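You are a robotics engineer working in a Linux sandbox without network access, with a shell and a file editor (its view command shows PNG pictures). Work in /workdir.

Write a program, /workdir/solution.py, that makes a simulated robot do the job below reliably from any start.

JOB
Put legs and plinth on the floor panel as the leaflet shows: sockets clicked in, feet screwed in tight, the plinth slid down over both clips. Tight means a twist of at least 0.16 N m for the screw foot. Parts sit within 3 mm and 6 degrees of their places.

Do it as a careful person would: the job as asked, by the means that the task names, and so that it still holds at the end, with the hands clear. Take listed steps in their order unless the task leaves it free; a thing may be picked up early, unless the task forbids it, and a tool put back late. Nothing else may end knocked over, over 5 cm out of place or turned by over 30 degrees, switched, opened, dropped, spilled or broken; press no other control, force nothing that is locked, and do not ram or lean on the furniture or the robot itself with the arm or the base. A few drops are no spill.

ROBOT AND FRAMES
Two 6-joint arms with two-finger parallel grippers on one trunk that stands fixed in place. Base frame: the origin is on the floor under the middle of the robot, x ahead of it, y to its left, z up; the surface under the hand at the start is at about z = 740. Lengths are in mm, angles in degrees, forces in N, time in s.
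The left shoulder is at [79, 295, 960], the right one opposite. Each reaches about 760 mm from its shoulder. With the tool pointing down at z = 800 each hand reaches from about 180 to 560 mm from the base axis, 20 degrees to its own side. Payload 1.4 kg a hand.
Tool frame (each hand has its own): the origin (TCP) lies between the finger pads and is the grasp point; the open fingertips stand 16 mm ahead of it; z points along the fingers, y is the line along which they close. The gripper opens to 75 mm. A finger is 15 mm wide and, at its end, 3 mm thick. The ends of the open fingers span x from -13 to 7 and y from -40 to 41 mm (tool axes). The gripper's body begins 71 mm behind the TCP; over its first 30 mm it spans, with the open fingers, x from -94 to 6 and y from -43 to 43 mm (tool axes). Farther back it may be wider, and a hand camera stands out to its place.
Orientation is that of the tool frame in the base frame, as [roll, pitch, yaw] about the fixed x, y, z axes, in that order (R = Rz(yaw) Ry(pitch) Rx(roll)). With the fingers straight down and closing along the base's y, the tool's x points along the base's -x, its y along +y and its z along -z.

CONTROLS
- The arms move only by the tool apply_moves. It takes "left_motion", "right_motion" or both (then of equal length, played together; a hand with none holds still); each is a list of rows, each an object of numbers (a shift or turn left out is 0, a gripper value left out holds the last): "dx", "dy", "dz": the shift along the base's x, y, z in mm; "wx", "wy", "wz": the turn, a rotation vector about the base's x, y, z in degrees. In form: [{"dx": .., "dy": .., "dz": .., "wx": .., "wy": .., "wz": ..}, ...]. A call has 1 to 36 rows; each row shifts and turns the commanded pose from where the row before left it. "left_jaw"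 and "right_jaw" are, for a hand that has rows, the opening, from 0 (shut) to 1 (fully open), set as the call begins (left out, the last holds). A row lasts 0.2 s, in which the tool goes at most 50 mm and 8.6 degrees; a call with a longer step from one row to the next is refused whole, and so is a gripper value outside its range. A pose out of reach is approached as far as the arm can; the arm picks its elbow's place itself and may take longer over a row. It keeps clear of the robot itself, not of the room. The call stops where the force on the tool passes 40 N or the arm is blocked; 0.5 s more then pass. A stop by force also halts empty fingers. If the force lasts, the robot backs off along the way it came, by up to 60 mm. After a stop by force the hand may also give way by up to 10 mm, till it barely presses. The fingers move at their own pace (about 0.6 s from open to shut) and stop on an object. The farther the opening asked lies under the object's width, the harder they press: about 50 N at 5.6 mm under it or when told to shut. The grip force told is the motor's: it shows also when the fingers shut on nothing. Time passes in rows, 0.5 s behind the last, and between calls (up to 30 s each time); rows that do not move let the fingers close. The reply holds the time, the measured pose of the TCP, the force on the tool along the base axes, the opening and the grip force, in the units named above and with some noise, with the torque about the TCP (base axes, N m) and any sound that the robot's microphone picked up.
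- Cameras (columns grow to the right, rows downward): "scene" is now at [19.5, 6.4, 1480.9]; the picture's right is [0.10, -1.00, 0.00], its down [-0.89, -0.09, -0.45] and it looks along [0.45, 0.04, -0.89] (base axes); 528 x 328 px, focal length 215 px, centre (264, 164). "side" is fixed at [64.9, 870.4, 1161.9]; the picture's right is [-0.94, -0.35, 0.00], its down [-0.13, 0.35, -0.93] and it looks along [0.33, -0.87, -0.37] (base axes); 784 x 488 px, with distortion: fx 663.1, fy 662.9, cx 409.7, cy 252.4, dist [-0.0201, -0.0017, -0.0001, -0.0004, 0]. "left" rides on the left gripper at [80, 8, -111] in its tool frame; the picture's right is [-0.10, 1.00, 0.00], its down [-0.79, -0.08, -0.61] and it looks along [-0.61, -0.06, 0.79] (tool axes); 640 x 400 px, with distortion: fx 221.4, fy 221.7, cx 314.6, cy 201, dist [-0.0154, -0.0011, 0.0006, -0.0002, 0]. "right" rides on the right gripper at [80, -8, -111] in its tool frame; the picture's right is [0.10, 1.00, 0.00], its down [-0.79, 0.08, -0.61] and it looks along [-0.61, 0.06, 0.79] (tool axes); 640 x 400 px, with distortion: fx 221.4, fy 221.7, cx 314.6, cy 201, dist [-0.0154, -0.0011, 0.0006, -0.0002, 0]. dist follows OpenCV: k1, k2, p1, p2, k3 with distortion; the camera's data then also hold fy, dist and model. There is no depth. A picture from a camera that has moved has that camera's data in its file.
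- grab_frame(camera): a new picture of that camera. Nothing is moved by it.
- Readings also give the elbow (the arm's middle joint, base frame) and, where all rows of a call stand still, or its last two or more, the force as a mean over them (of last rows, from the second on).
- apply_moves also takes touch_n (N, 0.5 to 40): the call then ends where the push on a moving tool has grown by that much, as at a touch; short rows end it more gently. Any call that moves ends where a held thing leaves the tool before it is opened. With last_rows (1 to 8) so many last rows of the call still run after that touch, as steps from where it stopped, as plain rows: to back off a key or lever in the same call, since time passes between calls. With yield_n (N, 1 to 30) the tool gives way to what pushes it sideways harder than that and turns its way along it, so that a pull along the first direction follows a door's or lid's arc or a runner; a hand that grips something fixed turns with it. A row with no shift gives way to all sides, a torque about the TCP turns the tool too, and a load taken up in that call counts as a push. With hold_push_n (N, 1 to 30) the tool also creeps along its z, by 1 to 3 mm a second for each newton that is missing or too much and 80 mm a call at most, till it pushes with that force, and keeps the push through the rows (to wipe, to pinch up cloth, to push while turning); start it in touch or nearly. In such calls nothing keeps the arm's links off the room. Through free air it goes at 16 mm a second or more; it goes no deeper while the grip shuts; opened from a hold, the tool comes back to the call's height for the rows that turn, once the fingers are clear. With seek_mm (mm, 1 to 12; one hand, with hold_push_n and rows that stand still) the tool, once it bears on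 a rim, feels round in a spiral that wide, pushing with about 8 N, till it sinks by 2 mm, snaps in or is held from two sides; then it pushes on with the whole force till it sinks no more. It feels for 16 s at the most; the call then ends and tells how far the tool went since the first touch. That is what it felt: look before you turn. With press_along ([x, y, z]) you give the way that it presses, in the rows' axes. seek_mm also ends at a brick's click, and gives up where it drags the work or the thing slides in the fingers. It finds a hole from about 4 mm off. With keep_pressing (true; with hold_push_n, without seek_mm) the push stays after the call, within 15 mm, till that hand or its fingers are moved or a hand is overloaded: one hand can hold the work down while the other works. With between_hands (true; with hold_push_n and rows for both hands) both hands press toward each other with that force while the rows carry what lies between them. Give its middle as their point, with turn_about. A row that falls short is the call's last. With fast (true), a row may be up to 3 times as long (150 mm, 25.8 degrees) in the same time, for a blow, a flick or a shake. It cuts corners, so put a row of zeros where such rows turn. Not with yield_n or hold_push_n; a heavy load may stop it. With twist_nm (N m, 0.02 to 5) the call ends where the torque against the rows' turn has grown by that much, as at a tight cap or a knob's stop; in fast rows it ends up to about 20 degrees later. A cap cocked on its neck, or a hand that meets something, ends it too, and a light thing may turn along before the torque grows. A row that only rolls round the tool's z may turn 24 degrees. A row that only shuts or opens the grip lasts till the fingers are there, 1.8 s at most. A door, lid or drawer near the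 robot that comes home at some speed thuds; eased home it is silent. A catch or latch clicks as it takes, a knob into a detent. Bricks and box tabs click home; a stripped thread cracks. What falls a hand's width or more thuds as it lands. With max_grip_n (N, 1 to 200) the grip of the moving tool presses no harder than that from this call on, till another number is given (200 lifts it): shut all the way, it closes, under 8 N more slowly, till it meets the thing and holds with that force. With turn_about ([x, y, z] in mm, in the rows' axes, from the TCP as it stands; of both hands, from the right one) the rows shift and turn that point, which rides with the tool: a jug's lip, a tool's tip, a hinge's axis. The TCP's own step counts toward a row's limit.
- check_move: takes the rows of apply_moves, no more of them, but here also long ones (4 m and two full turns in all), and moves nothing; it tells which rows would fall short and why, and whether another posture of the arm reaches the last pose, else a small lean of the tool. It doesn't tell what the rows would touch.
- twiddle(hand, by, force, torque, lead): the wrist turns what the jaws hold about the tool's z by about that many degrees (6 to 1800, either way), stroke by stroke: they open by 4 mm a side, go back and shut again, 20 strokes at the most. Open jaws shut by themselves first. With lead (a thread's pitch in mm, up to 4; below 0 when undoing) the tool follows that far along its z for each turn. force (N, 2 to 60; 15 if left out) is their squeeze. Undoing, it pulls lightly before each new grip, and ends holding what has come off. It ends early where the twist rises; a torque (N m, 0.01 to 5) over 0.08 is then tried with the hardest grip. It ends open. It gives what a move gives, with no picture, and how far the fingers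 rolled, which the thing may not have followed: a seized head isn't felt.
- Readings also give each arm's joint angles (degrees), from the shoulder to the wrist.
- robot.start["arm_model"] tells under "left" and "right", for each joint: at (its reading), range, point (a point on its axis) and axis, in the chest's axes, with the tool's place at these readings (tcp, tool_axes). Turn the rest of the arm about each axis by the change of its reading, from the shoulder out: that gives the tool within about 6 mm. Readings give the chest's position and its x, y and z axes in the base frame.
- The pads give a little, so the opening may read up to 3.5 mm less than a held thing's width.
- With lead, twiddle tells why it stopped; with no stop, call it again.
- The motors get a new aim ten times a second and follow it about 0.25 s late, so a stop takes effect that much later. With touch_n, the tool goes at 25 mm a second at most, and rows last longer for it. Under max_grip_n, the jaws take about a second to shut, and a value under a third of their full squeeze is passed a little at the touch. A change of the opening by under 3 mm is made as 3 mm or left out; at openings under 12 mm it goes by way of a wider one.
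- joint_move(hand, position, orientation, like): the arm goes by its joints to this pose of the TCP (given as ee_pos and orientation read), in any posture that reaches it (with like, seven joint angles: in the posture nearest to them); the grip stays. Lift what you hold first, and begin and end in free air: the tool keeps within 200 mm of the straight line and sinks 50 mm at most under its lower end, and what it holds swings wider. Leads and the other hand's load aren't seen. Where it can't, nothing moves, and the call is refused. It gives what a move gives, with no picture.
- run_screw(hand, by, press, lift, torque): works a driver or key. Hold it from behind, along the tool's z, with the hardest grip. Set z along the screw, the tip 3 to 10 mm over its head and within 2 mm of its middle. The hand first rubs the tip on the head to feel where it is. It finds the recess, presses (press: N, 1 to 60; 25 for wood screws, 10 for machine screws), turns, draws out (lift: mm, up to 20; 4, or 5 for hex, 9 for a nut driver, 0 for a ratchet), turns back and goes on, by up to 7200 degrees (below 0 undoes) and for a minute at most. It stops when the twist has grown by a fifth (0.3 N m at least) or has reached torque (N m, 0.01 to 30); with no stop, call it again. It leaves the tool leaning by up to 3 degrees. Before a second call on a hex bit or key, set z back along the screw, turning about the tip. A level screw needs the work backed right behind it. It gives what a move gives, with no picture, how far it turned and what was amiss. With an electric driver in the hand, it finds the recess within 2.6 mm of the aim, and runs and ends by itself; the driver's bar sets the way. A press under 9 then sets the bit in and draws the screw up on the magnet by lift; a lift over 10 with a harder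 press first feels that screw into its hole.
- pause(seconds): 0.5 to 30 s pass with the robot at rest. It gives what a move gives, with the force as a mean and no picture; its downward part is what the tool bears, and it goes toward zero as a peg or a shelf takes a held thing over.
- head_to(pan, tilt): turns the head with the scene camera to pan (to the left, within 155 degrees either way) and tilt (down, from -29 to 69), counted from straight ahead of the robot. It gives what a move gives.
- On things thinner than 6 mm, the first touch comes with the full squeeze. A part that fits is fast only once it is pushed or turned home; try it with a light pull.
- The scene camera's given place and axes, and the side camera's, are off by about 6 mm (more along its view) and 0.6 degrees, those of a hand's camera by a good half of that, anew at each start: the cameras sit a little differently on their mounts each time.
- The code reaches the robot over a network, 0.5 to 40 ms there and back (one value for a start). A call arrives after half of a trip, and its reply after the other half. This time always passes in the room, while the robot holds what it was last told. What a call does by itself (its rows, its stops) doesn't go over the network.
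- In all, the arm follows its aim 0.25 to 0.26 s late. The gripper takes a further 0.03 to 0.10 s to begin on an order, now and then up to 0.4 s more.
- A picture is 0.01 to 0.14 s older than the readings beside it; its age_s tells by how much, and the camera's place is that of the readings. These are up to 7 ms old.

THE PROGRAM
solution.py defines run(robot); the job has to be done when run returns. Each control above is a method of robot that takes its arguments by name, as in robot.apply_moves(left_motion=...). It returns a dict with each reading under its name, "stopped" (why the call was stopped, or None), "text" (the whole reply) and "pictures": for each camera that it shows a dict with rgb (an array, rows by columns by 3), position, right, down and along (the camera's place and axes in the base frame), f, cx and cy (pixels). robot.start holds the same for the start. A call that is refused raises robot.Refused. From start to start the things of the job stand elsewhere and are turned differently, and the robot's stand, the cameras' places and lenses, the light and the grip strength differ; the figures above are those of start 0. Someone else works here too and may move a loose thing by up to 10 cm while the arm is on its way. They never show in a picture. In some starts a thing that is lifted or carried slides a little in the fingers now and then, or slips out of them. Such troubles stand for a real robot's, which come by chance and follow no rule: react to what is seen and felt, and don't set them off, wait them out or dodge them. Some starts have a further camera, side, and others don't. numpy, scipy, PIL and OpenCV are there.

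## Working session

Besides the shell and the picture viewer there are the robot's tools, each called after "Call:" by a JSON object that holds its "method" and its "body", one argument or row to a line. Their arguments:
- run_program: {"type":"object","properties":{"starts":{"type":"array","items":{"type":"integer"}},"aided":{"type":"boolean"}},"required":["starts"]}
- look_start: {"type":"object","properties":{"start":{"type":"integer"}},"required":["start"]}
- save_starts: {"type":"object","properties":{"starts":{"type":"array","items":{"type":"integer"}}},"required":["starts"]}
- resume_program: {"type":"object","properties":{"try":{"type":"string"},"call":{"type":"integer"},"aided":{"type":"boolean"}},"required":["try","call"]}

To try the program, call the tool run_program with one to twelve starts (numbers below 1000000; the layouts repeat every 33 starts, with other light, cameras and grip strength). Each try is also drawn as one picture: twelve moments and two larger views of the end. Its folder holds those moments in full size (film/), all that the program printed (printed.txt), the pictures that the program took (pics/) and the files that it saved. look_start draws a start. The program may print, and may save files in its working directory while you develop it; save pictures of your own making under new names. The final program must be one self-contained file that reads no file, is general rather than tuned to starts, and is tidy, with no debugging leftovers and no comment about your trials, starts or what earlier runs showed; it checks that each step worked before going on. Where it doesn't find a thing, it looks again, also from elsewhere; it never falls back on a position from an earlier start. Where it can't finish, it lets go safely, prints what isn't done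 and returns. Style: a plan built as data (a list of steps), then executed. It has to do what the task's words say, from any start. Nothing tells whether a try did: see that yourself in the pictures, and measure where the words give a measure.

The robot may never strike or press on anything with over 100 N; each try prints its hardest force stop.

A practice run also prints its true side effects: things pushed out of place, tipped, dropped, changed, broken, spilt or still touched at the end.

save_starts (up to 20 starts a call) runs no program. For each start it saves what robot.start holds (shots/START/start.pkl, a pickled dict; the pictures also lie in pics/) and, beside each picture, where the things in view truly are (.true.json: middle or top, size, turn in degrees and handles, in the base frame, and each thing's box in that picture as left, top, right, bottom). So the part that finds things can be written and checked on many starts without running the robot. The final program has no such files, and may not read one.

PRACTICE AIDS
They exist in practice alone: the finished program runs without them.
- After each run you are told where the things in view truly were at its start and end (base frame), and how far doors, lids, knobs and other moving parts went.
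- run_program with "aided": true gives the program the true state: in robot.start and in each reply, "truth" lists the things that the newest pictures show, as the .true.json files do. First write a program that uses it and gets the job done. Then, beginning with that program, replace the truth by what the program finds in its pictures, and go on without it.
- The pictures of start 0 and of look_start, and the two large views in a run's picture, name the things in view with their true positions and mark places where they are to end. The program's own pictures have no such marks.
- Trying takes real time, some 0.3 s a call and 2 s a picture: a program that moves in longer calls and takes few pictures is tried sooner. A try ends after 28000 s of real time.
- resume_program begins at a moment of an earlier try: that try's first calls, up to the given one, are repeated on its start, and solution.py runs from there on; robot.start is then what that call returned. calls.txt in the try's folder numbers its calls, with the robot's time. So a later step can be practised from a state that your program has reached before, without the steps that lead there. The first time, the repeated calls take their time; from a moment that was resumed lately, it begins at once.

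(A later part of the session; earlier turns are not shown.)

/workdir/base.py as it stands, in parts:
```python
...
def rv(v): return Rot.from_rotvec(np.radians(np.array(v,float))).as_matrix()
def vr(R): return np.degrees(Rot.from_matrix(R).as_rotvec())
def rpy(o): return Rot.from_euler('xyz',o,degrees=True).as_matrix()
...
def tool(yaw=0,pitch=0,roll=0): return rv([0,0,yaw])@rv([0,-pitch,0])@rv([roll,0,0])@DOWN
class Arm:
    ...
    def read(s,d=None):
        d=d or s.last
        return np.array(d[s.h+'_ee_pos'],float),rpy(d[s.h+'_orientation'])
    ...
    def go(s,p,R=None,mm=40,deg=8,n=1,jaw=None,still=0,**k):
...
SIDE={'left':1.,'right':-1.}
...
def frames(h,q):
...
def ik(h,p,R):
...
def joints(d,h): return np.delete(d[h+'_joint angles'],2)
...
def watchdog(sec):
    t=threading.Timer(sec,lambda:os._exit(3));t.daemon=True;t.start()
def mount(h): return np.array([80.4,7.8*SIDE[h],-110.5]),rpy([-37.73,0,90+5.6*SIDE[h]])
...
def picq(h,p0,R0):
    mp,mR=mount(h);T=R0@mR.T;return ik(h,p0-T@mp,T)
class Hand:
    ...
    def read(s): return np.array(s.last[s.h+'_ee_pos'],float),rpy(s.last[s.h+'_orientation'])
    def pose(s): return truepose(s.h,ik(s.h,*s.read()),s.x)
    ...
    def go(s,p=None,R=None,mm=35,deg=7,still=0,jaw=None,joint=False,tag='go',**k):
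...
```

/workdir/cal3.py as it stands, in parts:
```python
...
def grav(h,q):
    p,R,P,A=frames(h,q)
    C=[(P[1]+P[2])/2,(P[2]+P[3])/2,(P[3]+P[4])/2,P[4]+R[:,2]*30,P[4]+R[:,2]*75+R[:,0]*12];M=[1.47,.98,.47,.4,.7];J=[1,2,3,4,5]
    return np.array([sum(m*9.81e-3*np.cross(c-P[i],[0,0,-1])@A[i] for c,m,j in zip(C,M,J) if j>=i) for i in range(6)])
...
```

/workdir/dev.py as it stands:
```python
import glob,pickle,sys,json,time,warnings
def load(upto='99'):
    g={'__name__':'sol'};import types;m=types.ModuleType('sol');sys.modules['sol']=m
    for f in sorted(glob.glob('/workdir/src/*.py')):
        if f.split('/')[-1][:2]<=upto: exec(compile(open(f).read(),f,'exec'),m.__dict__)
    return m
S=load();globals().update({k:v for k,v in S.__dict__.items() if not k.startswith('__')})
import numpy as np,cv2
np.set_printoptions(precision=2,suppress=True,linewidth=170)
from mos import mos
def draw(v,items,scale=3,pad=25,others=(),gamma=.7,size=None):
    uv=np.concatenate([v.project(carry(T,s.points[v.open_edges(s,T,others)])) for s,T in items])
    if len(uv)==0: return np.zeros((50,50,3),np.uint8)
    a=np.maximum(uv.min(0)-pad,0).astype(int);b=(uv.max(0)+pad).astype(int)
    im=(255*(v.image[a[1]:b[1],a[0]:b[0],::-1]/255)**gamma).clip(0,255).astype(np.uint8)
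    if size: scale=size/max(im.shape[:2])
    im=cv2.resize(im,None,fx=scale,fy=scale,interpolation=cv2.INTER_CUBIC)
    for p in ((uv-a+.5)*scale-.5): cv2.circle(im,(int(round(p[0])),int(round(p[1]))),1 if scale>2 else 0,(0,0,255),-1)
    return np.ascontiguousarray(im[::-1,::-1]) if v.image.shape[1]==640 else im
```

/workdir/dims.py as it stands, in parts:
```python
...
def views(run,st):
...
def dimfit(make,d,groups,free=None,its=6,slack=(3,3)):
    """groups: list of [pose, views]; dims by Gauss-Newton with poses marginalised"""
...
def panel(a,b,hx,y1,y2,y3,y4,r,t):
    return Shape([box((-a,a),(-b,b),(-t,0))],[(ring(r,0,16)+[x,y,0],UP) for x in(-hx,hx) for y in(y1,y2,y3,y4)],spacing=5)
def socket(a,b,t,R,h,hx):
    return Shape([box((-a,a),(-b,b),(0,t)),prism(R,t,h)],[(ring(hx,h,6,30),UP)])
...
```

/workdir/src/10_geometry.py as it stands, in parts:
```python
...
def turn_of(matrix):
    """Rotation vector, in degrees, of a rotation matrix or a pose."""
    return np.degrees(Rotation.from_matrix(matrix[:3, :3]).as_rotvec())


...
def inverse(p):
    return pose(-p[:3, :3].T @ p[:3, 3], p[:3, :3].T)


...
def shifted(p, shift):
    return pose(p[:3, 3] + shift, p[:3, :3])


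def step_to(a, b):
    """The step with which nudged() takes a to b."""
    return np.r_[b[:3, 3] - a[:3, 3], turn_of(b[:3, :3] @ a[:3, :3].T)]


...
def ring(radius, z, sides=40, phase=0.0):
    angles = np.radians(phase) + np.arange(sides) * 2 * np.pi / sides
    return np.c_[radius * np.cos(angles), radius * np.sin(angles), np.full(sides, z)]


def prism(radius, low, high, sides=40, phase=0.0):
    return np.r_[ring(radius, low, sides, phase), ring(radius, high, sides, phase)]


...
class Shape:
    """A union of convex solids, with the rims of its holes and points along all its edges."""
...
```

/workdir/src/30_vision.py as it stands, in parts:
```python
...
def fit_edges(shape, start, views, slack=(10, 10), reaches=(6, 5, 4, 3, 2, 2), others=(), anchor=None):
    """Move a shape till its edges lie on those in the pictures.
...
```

View /workdir/v/a.png

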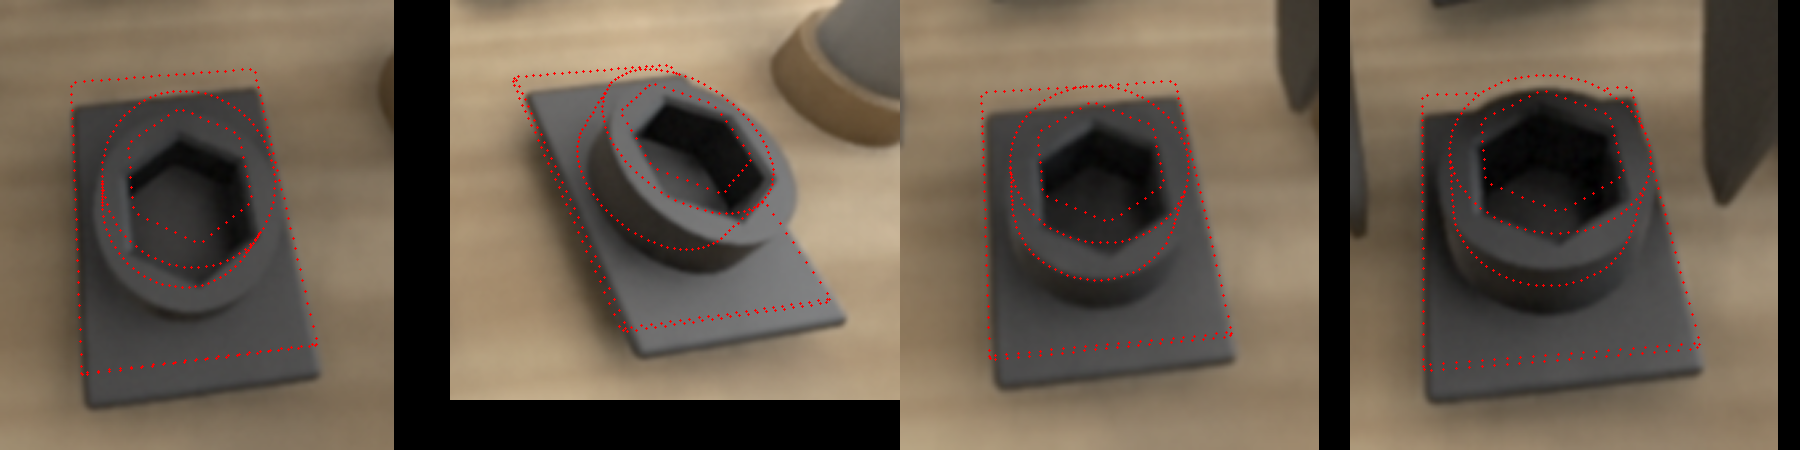

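```bash
cd /workdir; cat > t1.py <<'E'
from dims import *
V6=views('006_start0',0);sh=socket(27,35,4,21,22,16);P=panel(149,150,105,105,55,-75,-125,5,18)
exec(open('base.py').read().split('import threading')[0].split('SIDE=')[0].split('class Arm')[0]);frames=base.frames
exec(open('cal3.py').read().split('for run,D')[0].split("'rb'))")[1])
G=[]
for i,v in enumerate(V6):
    q=base.picq('left',v.stated[:3,3],v.stated[:3,:3]);print(i,v.tool[:3,3],q,grav('left',q)[3:5])
    for s,T in [(sh,pose([295,308,764],[0,0,-90])),(sh,pose([404,303,764],[0,0,12])),(P,pose([418,-4,758],[0,0,-92]))]:
        if i>8 and s is sh or i in(1,2): continue
        f=max((fit_edges(s,shifted(T,[dx,0,0]),[v],(10,5),(10,8,6,5,4,3,2,2)) for dx in(-8,0,8)),key=lambda f:f.support)
        if f.support>.4 and f.seen>15:
            cam=T@inverse(f.place)@v.camera;print('     ',s is P,'%.2f'%f.support,step_to(T,f.place),'tool err',step_to(v.tool,cam@inverse(v.camera)@v.tool))
E
timeout 500 python3 t1.py
```

```text
0 [320.15 218.24 995.31] [13.74 10.78 89.51 80.39 89.82 13.89] [-0.1   0.02]
      False 0.69 [-4.75 -0.66 -4.38 -0.89  1.53  0.66] tool err [-2.58 -3.31  3.66  0.89 -1.53 -0.66]
      False 0.69 [-4.01  0.22 -5.39 -0.66  2.69  0.6 ] tool err [-7.9  -2.01  0.37  0.66 -2.69 -0.6 ]
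      True 0.61 [-2.04 -0.52 -1.81 -0.35  0.2  -0.11] tool err [ 0.77 -1.15  2.84  0.35 -0.2   0.11]
1 [320.15 218.25 995.31] [13.74 10.78 89.51 80.39 89.82 13.89] [-0.1   0.02]
2 [320.25 218.25 995.31] [13.73 10.8  89.49 80.4  89.82 13.89] [-0.1   0.02]
3 [332.97 310.31 831.15] [ -1.39  23.47 112.46  48.07  90.27  -4.91] [-0.19 -0.01]
      False 0.60 [-4.67 -0.1  -4.92  0.59  1.02  0.59] tool err [ 3.41  0.41  5.64 -0.59 -1.02 -0.59]
      False 0.56 [-8.01  0.49  0.37 -0.68  4.12  0.56] tool err [ 3.44 -0.61 -4.99  0.68 -4.12 -0.56]
      True 0.68 [-1.46  0.5  -1.44  0.06  0.27  0.08] tool err [ 1.56 -0.3   0.71 -0.06 -0.27 -0.08]
4 [331.14 399.48 835.17] [-17.69  17.03 119.46  37.59  87.15 -21.11] [0.09 0.  ]
      False 0.50 [-3.68 -0.1  -3.55  3.07  1.4   0.48] tool err [ 2.68  3.67 -0.49 -3.07 -1.4  -0.48]
      False 0.67 [-0.41 -1.13 -7.28  0.69  0.13  1.02] tool err [ 1.99  3.35  5.92 -0.69 -0.13 -1.02]
      True 0.54 [ 0.11  0.47 -1.38  0.04  0.12  0.19] tool err [ 1.08 -0.12  0.89 -0.04 -0.12 -0.19]
5 [498.26 401.12 827.79] [-11.48  52.39  63.75  58.84  88.51 -14.39] [ 0.06 -0.  ]
      False 0.50 [-3.18  2.69  3.55  3.97  4.35  0.79] tool err [-0.09  0.18 -2.98 -3.97 -4.35 -0.79]
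      True 0.83 [ 0.77 -0.8  -1.05  0.31  0.01 -0.05] tool err [-1.11  1.24 -1.12 -0.31 -0.01  0.05]
6 [419.97 298.92 883.81] [ 0.7  36.83 78.7  68.42 90.57 -2.64] [-0.19 -0.01]
      False 0.89 [-4.14  0.87 -0.41  0.    2.61  0.61] tool err [-1.57 -2.21  6.16 -0.   -2.61 -0.61]
      False 0.64 [-3.84  1.47 -4.47  0.44  1.22  0.91] tool err [ 1.1  -0.8   4.91 -0.44 -1.22 -0.91]
      True 0.81 [-0.45  1.09 -0.08  0.01  0.18  0.12] tool err [ 0.68 -1.08  0.06 -0.01 -0.18 -0.12]
7 [294.98 308.13 828.83] [ -1.09  17.14 122.23  45.17  90.55  -4.74] [-0.21 -0.01]
      False 0.57 [-4.32 -0.62 -5.06  1.12  2.12  0.35] tool err [ 1.74  1.97  5.14 -1.12 -2.12 -0.35]
      False 0.59 [-11.89  -0.96   2.72  -0.96   4.38  -0.  ] tool err [  7.42  -0.02 -10.23   0.96  -4.38   0.  ]
      True 0.77 [-2.59 -0.72 -2.03  0.11  0.24 -0.12] tool err [ 1.66  0.62  0.9  -0.11 -0.24  0.12]
8 [295.52 308.76 784.01] [ -1.26  23.83 125.76  34.76  90.51  -4.52] [-0.2  -0.01]
      False 0.52 [-4.68 -0.34 -3.14  0.14  2.92  0.62] tool err [ 3.5   0.35  3.37 -0.14 -2.92 -0.62]
      False 0.73 [-1.78  1.18 -4.56  0.96 -3.25  0.55] tool err [ 3.4   0.29 10.48 -0.96  3.25 -0.55]
      True 0.76 [-1.57  0.15 -1.43  0.06  0.26  0.04] tool err [ 1.68 -0.04  0.54 -0.06 -0.26 -0.04]
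9 [296.05 308.43 784.22] [ -1.18  23.82 125.69  34.77  90.51  -4.53] [-0.2  -0.01]
      True 0.66 [-2.15 -0.27 -1.4   0.07  0.28 -0.07] tool err [ 1.65  0.16  0.44 -0.07 -0.28  0.07]
10 [294.68 308.38 896.52] [ -1.24  10.12 113.74  60.76  90.52  -4.54] [-0.21 -0.01]
      True 0.78 [-2.79  0.17 -1.59 -0.09  0.4   0.09] tool err [ 2.28 -0.21  1.24  0.09 -0.4  -0.09]
11 [321.87 102.83 910.59] [31.8  26.01 89.03 69.18 90.11 26.19] [-0.19  0.04]
      True 0.65 [-2.37 -0.1  -0.12 -0.21  0.2  -0.11] tool err [ 1.63 -0.65  0.19  0.21 -0.2   0.11]
12 [322.51 105.85 802.41] [ 31.46  34.67 102.15  47.36  90.13  26.21] [-0.19  0.03]
      True 0.62 [-2.   -0.38 -1.26 -0.75  0.32 -0.28] tool err [ 1.21 -0.67  2.16  0.75 -0.32  0.28]
13 [324.13 103.94 794.53] [ 31.49  35.78 102.36  45.7   89.91  26.21] [-0.18  0.04]
      True 0.62 [-1.64 -0.5  -1.39 -0.7   0.27 -0.27] tool err [ 0.95 -0.4   2.29  0.7  -0.27  0.27]
14 [322.66 105.29 796.26] [ 31.42  35.7  102.13  46.59  89.88  26.13] [-0.2   0.04]
      True 0.62 [-1.14 -0.56 -0.63 -0.61  0.14 -0.24] tool err [ 0.6  -0.25  1.56  0.61 -0.14  0.24]
15 [323.34 104.39 794.44] [ 31.32  35.31 103.15  45.    89.58  26.37] [-0.17  0.04]
      True 0.62 [-0.7   0.73 -1.53 -0.62  0.22 -0.15] tool err [ 0.27 -1.39  2.33  0.62 -0.22  0.15]
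16 [322.68 103.74 794.07] [ 31.46  35.35 103.19  44.95  89.54  26.3 ] [-0.17  0.04]
      True 0.62 [-1.63 -0.13 -2.09 -0.51  0.27 -0.27] tool err [ 0.94 -0.66  2.61  0.51 -0.27  0.27]
17 [322.81 104.   794.2 ] [ 31.4   35.31 103.23  44.93  89.51  26.26] [-0.17  0.04]
      True 0.62 [-1.44  0.18 -1.96 -0.54  0.25 -0.25] tool err [ 0.8  -0.95  2.57  0.54 -0.25  0.25]
18 [324.38 103.18 857.57] [31.21 28.89 97.26 57.1  89.27 26.08] [-0.16  0.04]
      True 0.65 [-2.42 -0.13  0.48 -0.12  0.16 -0.12] tool err [ 1.91 -0.27 -0.52  0.12 -0.16  0.12]
```

```bash
cd /workdir; cat > t1.py <<'E'
from dims import *
V6=views('006_start0',0)
def socket(a,b,t,R,h,hx,oy=0):
    return Shape([box((-a,a),(-b,b),(0,t)),prism(R,t,h)+[0,oy,0]],[(ring(hx,h,6,30)+[0,oy,0],UP)])
sh=socket(27,35,4,21,22,16);G=[]
for i in (3,4,6,7,8):
    v=V6[i]
    for T in [pose([295,308,762],[0,0,-90]),pose([404,303,762],[0,0,12])]:
        f=max((fit_edges(sh,shifted(T,[dx,0,0]),[v],(10,2),(10,8,6,5,4,3,2,2)) for dx in(-8,-4,0,8)),key=lambda f:f.support)
        if f.support>.4 and f.seen>45:G.append([f.place,[v]])
for i in (12,13): G.append([max((fit_edges(sh,V6[i].tool@inverse(V6[9].tool)@pose([290+dx,308,760],[0,0,-90]),[V6[i]],(10,2),(10,8,6,5,4,3,2,2)) for dx in(-4,0,4)),key=lambda f:f.support).place,[V6[i]]])
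d=dimfit(socket,dict(a=27,b=35,t=4,R=21,h=22,hx=16,oy=0),G,['b','t','R','h','hx','oy'],its=8)
for g in G:print(g[0][:3,3],turn_of(g[0]))
mos([draw(g[1][0],[(socket(**d),g[0])],size=380,pad=10) for g in G[:4]+G[-4:]],4)
E
timeout 500 python3 t1.py
```

```text
{'a': 27.0, 'b': 35.11, 't': 3.99, 'R': 21.24, 'h': 24.69, 'hx': 15.54, 'oy': 0.11} sd [0.04 0.11 0.04 0.13 0.05 0.06] sup [0.63 0.7  0.55 0.73 0.9  0.64 0.57 0.73] 0.660510146296695
[290.46 307.89 758.38] [ -0.25   0.85 -89.45]
[400.87 303.98 758.11] [ 0.87  1.17 12.94]
[292.06 306.47 757.72] [  0.57   1.02 -89.36]
[402.32 302.73 757.78] [ 1.3   1.18 13.42]
[290.57 308.31 761.4 ] [ -2.84   2.87 -89.37]
[400.33 304.45 758.94] [ 0.75  0.89 12.94]
[291.18 307.32 757.5 ] [  0.07   1.14 -89.74]
[400.84 302.89 757.81] [ 0.88  1.58 12.81]
[291.5  307.89 758.36] [ -0.55   0.94 -89.62]
[402.77 304.3  760.42] [ 1.21 -6.62 12.8 ]
[316.5  105.83 774.09] [  0.18   0.33 -91.83]
[317.91 103.77 766.46] [ -0.56   0.58 -91.92]
```

View /workdir/v/a.png

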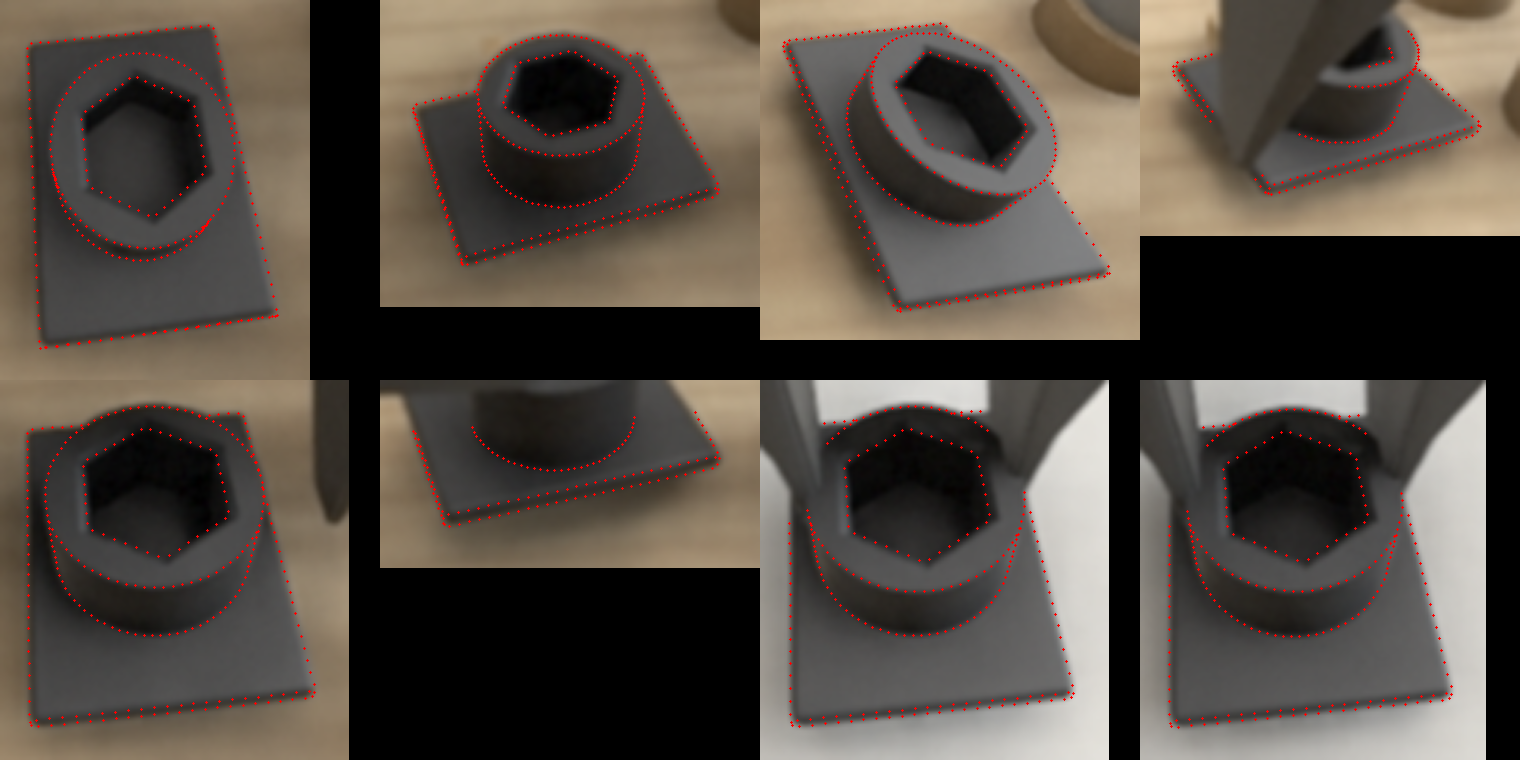

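```bash
cd /workdir; cat > t2.py <<'E'
exec(open('base.py').read())
exec(open('cal3.py').read().split('for run,D')[0].split("'rb'))")[1])
for run in ['005_start0','005_start1']:
  log=pickle.load(open(f'runs/{run}/log.pkl','rb'))
  for h in SIDE:
    L=[l for l in log if l[0]=='go' and l[1]==h];E=[];D=[];G=[]
    pics={i-1:l for i,l in enumerate(log) if l[0]=='pic'};idx=[i for i,l in enumerate(log) if l[0]=='go' and l[1]==h];creep=[]
    for k in range(2,len(L)):
        a,b=L[k-1],L[k];qc=ik(h,b[2],b[3]);w=vr(b[3]@a[3].T);q0=ik(h,b[2]-.03*(b[2]-a[2]),rv(-.03*w)@b[3])
        qm=ik(h,b[4][h+'_ee_pos'],rpy(b[4][h+'_orientation']));E.append(qm-qc);D.append(qc-q0);G.append(grav(h,qc))
        if idx[k] in pics:
            p=pics[idx[k]][2]['pictures'][h];mp,mR=mount(h);T=np.array([p['right'],p['down'],p['along']]).T@mR.T;creep.append(p['position']-T@mp-b[4][h+'_ee_pos'])
    E,D,G=map(np.array,(E,D,G));print(run,h,'pic-vs-read mean',np.mean(creep,0),'sd',np.std(creep,0))
    for j in range(6):
        m=abs(D[:,j])>.15;A=np.c_[np.sign(D[m,j]),np.ones(m.sum()),G[m,j]-G[m,j].mean()];x=np.linalg.lstsq(A,E[m,j],rcond=None)[0];print('  j',j,x,'sd %.2f'%(E[m,j]-A@x).std(),m.sum())
E
python3 t2.py
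```

```text
005_start0 left pic-vs-read mean [1.47 0.58 0.34] sd [0.24 0.19 0.25]
  j 0 [-0.09 -0.19  0.  ] sd 0.25 24
  j 1 [-0.32 -0.02  0.05] sd 0.39 24
  j 2 [-0.21  0.35  0.25] sd 0.43 27
  j 3 [-0.17 -0.2  -0.67] sd 0.43 25
  j 4 [-0.23  0.02 -0.23] sd 0.22 21
  j 5 [-0.23 -0.08 -5.2 ] sd 0.24 27
005_start0 right pic-vs-read mean [-0.46 -0.55 -0.34] sd [0.19 0.21 0.14]
  j 0 [ 0.06 -0.1   0.  ] sd 0.25 23
  j 1 [-0.18 -0.29 -0.09] sd 0.34 24
  j 2 [-0.26  0.3  -0.32] sd 0.61 27
  j 3 [-0.06  0.05  0.27] sd 0.52 27
  j 4 [-0.17 -0.16  0.54] sd 0.26 23
  j 5 [-0.17 -0.09  5.5 ] sd 0.32 26
005_start1 left pic-vs-read mean [ 0.49 -0.13 -1.42] sd [0.72 0.69 0.36]
  j 0 [ 0.03 -0.04  0.  ] sd 0.22 24
  j 1 [-0.28 -0.16 -0.02] sd 0.43 24
  j 2 [-0.25  0.2  -0.15] sd 0.64 27
  j 3 [-0.24  0.01 -0.55] sd 0.30 25
  j 4 [-0.15  0.02 -0.25] sd 0.14 21
  j 5 [-0.07  0.04  0.76] sd 0.20 27
005_start1 right pic-vs-read mean [-0.51 -0.14 -0.1 ] sd [0.13 0.19 0.15]
  j 0 [0.   0.03 0.  ] sd 0.18 23
  j 1 [-0.24 -0.18 -0.09] sd 0.27 24
  j 2 [-0.37  0.36 -0.34] sd 0.45 27
  j 3 [-0.16 -0.03  0.28] sd 0.41 27
  j 4 [-0.16 -0.08  0.51] sd 0.24 23
  j 5 [-0.13  0.02 -7.23] sd 0.26 26
```

```bash
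cd /workdir; cat > exp.py <<'E'
def run(robot):
    watchdog(900);log=[]
    import builtins;builtins.print=lambda *a,**k:None
    A=Arm(robot,'left',log);B=Arm(robot,'right',log);B.go([300,-350,980],tool(0,10))
    try:
      for p,T in [([330,100,830],tool(0)),([540,80,830],tool(-20,25))]:
        A.go([*p[:2],900],T);A.go(p,T,mm=10);q0=ik('left',p,T)
        def toq(q,n=1): P,R,_,_=frames('left',q);A.go(P,R,n=n)
        seq=np.r_[np.arange(0,1,.1),np.arange(1,-1,-.1),np.arange(-1,.01,.1)]
        for s in seq: toq(q0+s*np.array([1,1,1,-1,1,1]))
        rng=np.random.default_rng(0)
        for k in range(25): toq(q0+rng.normal(0,.5,6))
        for k in range(6):
            A.go(np.array(p)+[0,0,20],T,mm=20)
            for z in (15,10,5,0): A.go(np.array(p)+[0,0,z],T,mm=5 if k<3 else 1.7)
        A.go([*p[:2],900],T)
    finally: pickle.dump(log,open('log.pkl','wb'))
E
cat base.py exp.py > solution.py; cat > t2.py <<'E'
exec(open('base.py').read())
import sys,glob
from PIL import Image,ImageDraw
rows=[]
for run in sorted(glob.glob('runs/007_*')):
  L=[l for l in pickle.load(open(f'{run}/log.pkl','rb')) if l[1]=='left'];n=len(L)//2
  for part in (L[2:n-1],L[n+2:-1]):
    C=np.array([ik('left',l[2],l[3]) for l in part]);M=np.array([ik('left',l[4]['left_ee_pos'],rpy(l[4]['left_orientation'])) for l in part]);im=np.full((260,1800,3),255,np.uint8)
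    for j in range(6):
        P=np.c_[C[:,j]-C[0,j],-(M[:,j]-C[0,j])]*80+[150+300*j,130];cv2.line(im,(30+300*j,250),(270+300*j,10),(200,200,200))
        cv2.polylines(im,[P[:41].astype(np.int32)],False,(255,0,0))
        for k in range(41,66): cv2.circle(im,tuple(P[k].astype(int)),2,(0,0,255) if C[k,j]>M[k-1,j] else (0,160,0),-1)
    rows.append(im)
    print(np.array([np.array(l[4]['left_ee_pos'])-l[2] for l in part[66:]]).reshape(6,5,3)[[1,2,4,5]].reshape(4,15))
cv2.imwrite('v/a.png',np.vstack(rows))
E
```

```text
(no output)
```

Call:
{"method": "run_program", "body": {
  "starts": [1],
  "aided": true
}}

```text
start 1: the program ran to its end; ended at 162 s after 199 calls; force stops 0; side effects: none; picture: runs/007_start1/film.png
truly, at the start (base frame, mm): floor panel middle [426.0, -7.0, 749.0], turned -88.0 degrees; leg tube middle [261.0, 266.0, 794.0], turned -50.0 degrees; plinth clip middle [613.0, -227.0, 747.0], turned 95.0 degrees; leg tube middle [374.0, 222.0, 795.0], turned -90.0 degrees; plinth clip middle [557.0, -337.0, 756.0], turned -41.0 degrees; leg tube middle [484.0, 185.0, 794.0], turned -49.0 degrees; leg tube middle [574.0, 282.0, 785.0], turned 0.0 degrees; short plinth middle [410.0, -403.0, 799.0], turned 0.0 degrees; leg socket middle [339.0, 447.0, 763.0], turned 110.0 degrees; leg socket middle [475.0, 395.0, 768.0], turned -90.0 degrees; leg socket middle [345.0, 308.0, 768.0], turned -90.0 degrees; leg socket middle [475.0, 308.0, 768.0], turned -90.0 degrees; screw foot middle [318.0, -223.0, 771.0], turned -90.0 degrees; screw foot middle [318.0, -310.0, 771.0], turned -90.0 degrees; screw foot middle [405.0, -223.0, 771.0], turned -90.0 degrees; screw foot middle [405.0, -310.0, 771.0], turned -90.0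 degrees
truly, at the end (base frame, mm): floor panel middle [426.0, -7.0, 749.0], turned -88.0 degrees; leg tube middle [261.0, 266.0, 794.0], turned -50.0 degrees; plinth clip middle [613.0, -227.0, 747.0], turned 95.0 degrees; leg tube middle [374.0, 222.0, 795.0], turned -90.0 degrees; plinth clip middle [557.0, -337.0, 756.0], turned -41.0 degrees; leg tube middle [484.0, 185.0, 794.0], turned -49.0 degrees; leg tube middle [574.0, 282.0, 785.0], turned 0.0 degrees; short plinth middle [410.0, -403.0, 799.0], turned 0.0 degrees; leg socket middle [339.0, 447.0, 763.0], turned 110.0 degrees; leg socket middle [475.0, 395.0, 768.0], turned -90.0 degrees; leg socket middle [345.0, 308.0, 768.0], turned -90.0 degrees; leg socket middle [475.0, 308.0, 768.0], turned -90.0 degrees; screw foot middle [318.0, -223.0, 771.0], turned -90.0 degrees; screw foot middle [318.0, -310.0, 771.0], turned -90.0 degrees; screw foot middle [405.0, -223.0, 771.0], turned -90.0 degrees; screw foot middle [405.0, -310.0, 771.0], turned -90.0 degrees
```

```bash
cd /workdir; ls runs; python3 t2.py
```

```text
002_start1
004_start0
005_start0
005_start1
005_start8
006_start0
007_start1
[[-0.7  0.2 -2.7  0.8 -1.   0.5  1.1 -1.2  1.9  0.8 -1.1  2.7  1.  -1.4  2.2]
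 [-0.9  0.4 -1.9 -0.1 -0.7  1.   1.6 -0.6  2.8  1.3 -0.6  2.9  0.7 -0.3  2.5]
 [-1.4  1.1 -1.9  0.3 -0.3  1.3  0.3 -0.4  1.4  0.5 -0.4  0.9  0.5 -0.5  0.7]
 [-2.4  0.9 -3.8  0.2 -0.6  0.8  0.4 -1.3  1.2  0.8 -0.9  1.   1.2 -0.9  1.1]]
[[-2.1  0.2 -7.9 -1.2 -0.1 -3.3 -0.2 -0.3 -0.9 -0.1 -0.6  1.8 -0.4 -0.4  2.4]
 [-2.   0.9 -7.2 -0.1 -0.1 -2.8 -1.   0.  -1.3  0.8 -0.8  3.2  0.5 -1.   2.8]
 [-3.4  0.  -7.1 -0.9 -0.3 -1.5  0.6 -0.4  1.1  0.4 -1.6  2.7  0.4 -0.7  2. ]
 [-3.8  0.1 -7.2 -1.3 -0.2 -2.3 -0.7 -0.5  0.   0.8 -1.3  2.3  0.3 -1.   1.6]]
```

View /workdir/v/a.png

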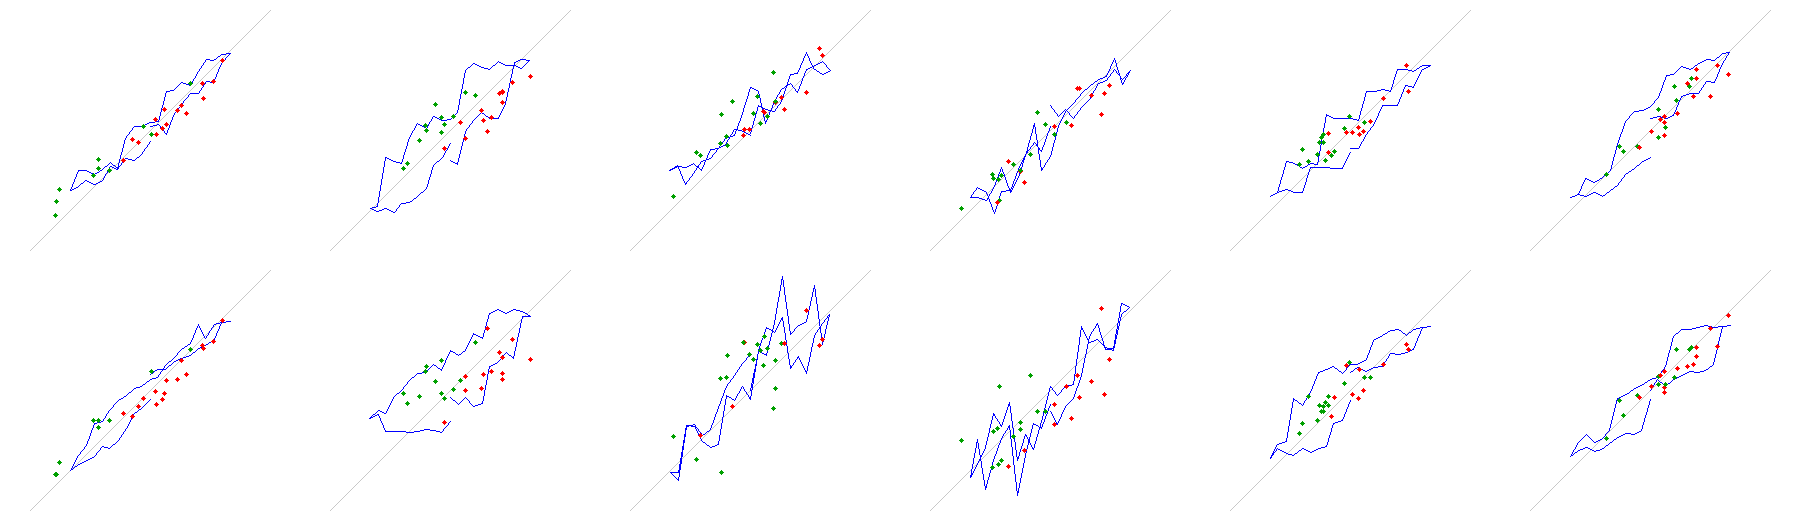

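```bash
cd /workdir; python3 - <<'E'
exec(open('base.py').read())
L=[l for l in pickle.load(open('runs/007_start1/log.pkl','rb')) if l[1]=='left'];n=len(L)//2
for l in L[n+2:n+26]:
    print(l[2]-L[n+2][2],np.array(l[4]['left_ee_pos'])-l[2],joints(l[4],'left'),ik('left',l[4]['left_ee_pos'],rpy(l[4]['left_orientation'])),l[4]['time'],l[4]['left_force'])
E
```

```text
[0. 0. 0.] [ 0.4 -1.5  1.1] [25.1 49.9 68.2 36.6 92.4  4.5] [25.11 49.94 68.22 36.63 92.29  4.44] 85.8 [0.3, 0.4, 0.1]
[-0.6  -0.5  -1.31] [-0.2  -0.9   0.91] [25.1 49.9 68.7 36.4 92.3  4.5] [25.16 49.85 68.71 36.34 92.35  4.58] 86.5 [1.6, -1.9, 0.5]
[-1.2  -1.   -2.62] [ 0.2  -0.4   1.62] [25.2 49.9 68.8 36.3 92.3  4.5] [25.16 49.94 68.66 36.4  92.3   4.49] 87.3 [-0.1, 1.4, 0.3]
[-1.8  -1.5  -3.92] [ 0.2  -0.6   2.12] [25.3 49.9 69.  36.  92.4  4.5] [25.26 49.84 69.06 36.   92.35  4.58] 88.0 [3.3, -0.9, 0.4]
[-2.41 -1.99 -5.22] [-0.29 -0.01  0.62] [25.3 49.9 69.6 35.6 92.4  4.7] [25.3  49.87 69.64 35.49 92.36  4.62] 88.8 [1.1, 0.7, 0.4]
[-3.02 -2.48 -6.53] [-0.38  0.98  0.73] [25.4 50.3 69.1 36.2 92.5  4.6] [25.33 50.34 68.91 36.37 92.53  4.68] 89.5 [-0.6, 1.1, -0.3]
[-3.64 -2.97 -7.83] [-0.16  0.77  1.23] [25.4 50.4 69.  36.2 92.5  4.7] [25.42 50.38 69.03 36.21 92.52  4.66] 90.2 [-0.4, 0.5, -1.4]
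[-4.26 -3.45 -9.13] [0.86 0.75 1.43] [25.5 50.5 69.1 35.9 92.5  4.7] [25.46 50.51 69.08 35.94 92.54  4.69] 91.0 [-0.7, 1.2, 0.7]
[ -4.88  -3.93 -10.43] [0.58 0.93 1.43] [25.5 50.4 69.5 35.6 92.5  4.7] [25.53 50.43 69.53 35.57 92.57  4.76] 91.7 [0.4, 0.1, 0.3]
[ -5.51  -4.41 -11.73] [0.61 0.01 1.23] [25.7 50.9 68.8 36.1 92.8  5.2] [25.75 50.96 68.8  36.19 92.85  5.25] 92.5 [4.8, -1.7, -0.3]
[ -6.14  -4.89 -13.02] [1.14 0.39 1.02] [25.8 51.  69.1 35.8 92.9  5.3] [25.76 50.97 69.17 35.72 92.87  5.26] 93.3 [0.7, -0.7, 0.9]
[ -5.51  -4.41 -11.73] [ 0.41  0.11 -0.27] [25.8 51.  69.1 35.9 92.8  5.3] [25.75 51.02 69.05 35.88 92.85  5.25] 94.0 [-0.2, -1.0, -0.1]
[ -4.88  -3.93 -10.43] [-0.32 -0.17 -1.27] [25.7 51.  68.9 36.1 92.8  5.3] [25.73 51.05 68.9  36.1  92.83  5.23] 94.7 [-0.9, -0.2, 0.1]
[-4.26 -3.45 -9.13] [ 0.46  0.15 -0.07] [25.6 51.  68.4 36.5 92.8  5.3] [25.55 50.99 68.43 36.52 92.75  5.25] 95.5 [1.9, -0.6, -0.2]
[-3.64 -2.97 -7.83] [-1.26 -1.23 -2.77] [25.7 51.  68.6 36.4 92.8  5.3] [25.72 51.05 68.64 36.36 92.83  5.23] 96.3 [-2.4, 1.7, 0.0]
[-3.02 -2.48 -6.53] [-1.28  0.28 -3.17] [25.5 51.  68.5 36.6 92.8  5.2] [25.49 51.   68.49 36.66 92.81  5.2 ] 97.0 [-0.7, -0.1, -0.2]
[-2.41 -1.99 -5.22] [-1.29  0.19 -4.28] [25.4 50.7 69.1 36.  92.7  5.1] [25.41 50.68 69.13 35.93 92.75  5.2 ] 97.8 [-0.4, -0.3, -1.4]
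[-1.8  -1.5  -3.92] [-2.    0.6  -5.48] [25.3 50.7 68.9 36.2 92.7  5.1] [25.31 50.75 68.94 36.25 92.7   5.12] 98.5 [-0.5, -0.1, -0.6]
[-1.2  -1.   -2.62] [-1.6   0.2  -5.08] [25.2 50.5 69.  36.1 92.4  4.7] [25.21 50.53 69.01 36.07 92.46  4.74] 99.2 [-1.2, -0.2, 0.3]
[-0.6  -0.5  -1.31] [-1.4   0.8  -4.69] [25.  50.4 68.8 36.4 92.3  4.5] [25.06 50.47 68.71 36.42 92.39  4.6 ] 100.0 [3.3, -1.2, -0.2]
[0. 0. 0.] [-0.8  0.  -3.8] [25.  50.5 68.2 36.7 92.3  4.5] [25.03 50.53 68.11 36.86 92.39  4.58] 100.7 [-0.1, -0.3, 0.1]
[0.59 0.51 1.31] [-0.99 -0.21 -3.61] [25.  50.3 68.2 36.8 92.3  4.5] [24.95 50.29 68.26 36.75 92.28  4.5 ] 101.7 [4.2, -1.7, -0.5]
[1.18 1.01 2.62] [-1.08 -0.31 -4.72] [24.9 50.3 68.2 36.8 92.3  4.5] [24.92 50.35 68.09 36.86 92.36  4.47] 102.4 [0.5, 0.1, 0.2]
[1.77 1.53 3.93] [-1.57 -0.03 -5.53] [24.8 50.2 68.2 36.9 92.3  4.4] [24.83 50.26 68.15 36.89 92.32  4.39] 103.1 [0.7, -0.6, 0.0]
```

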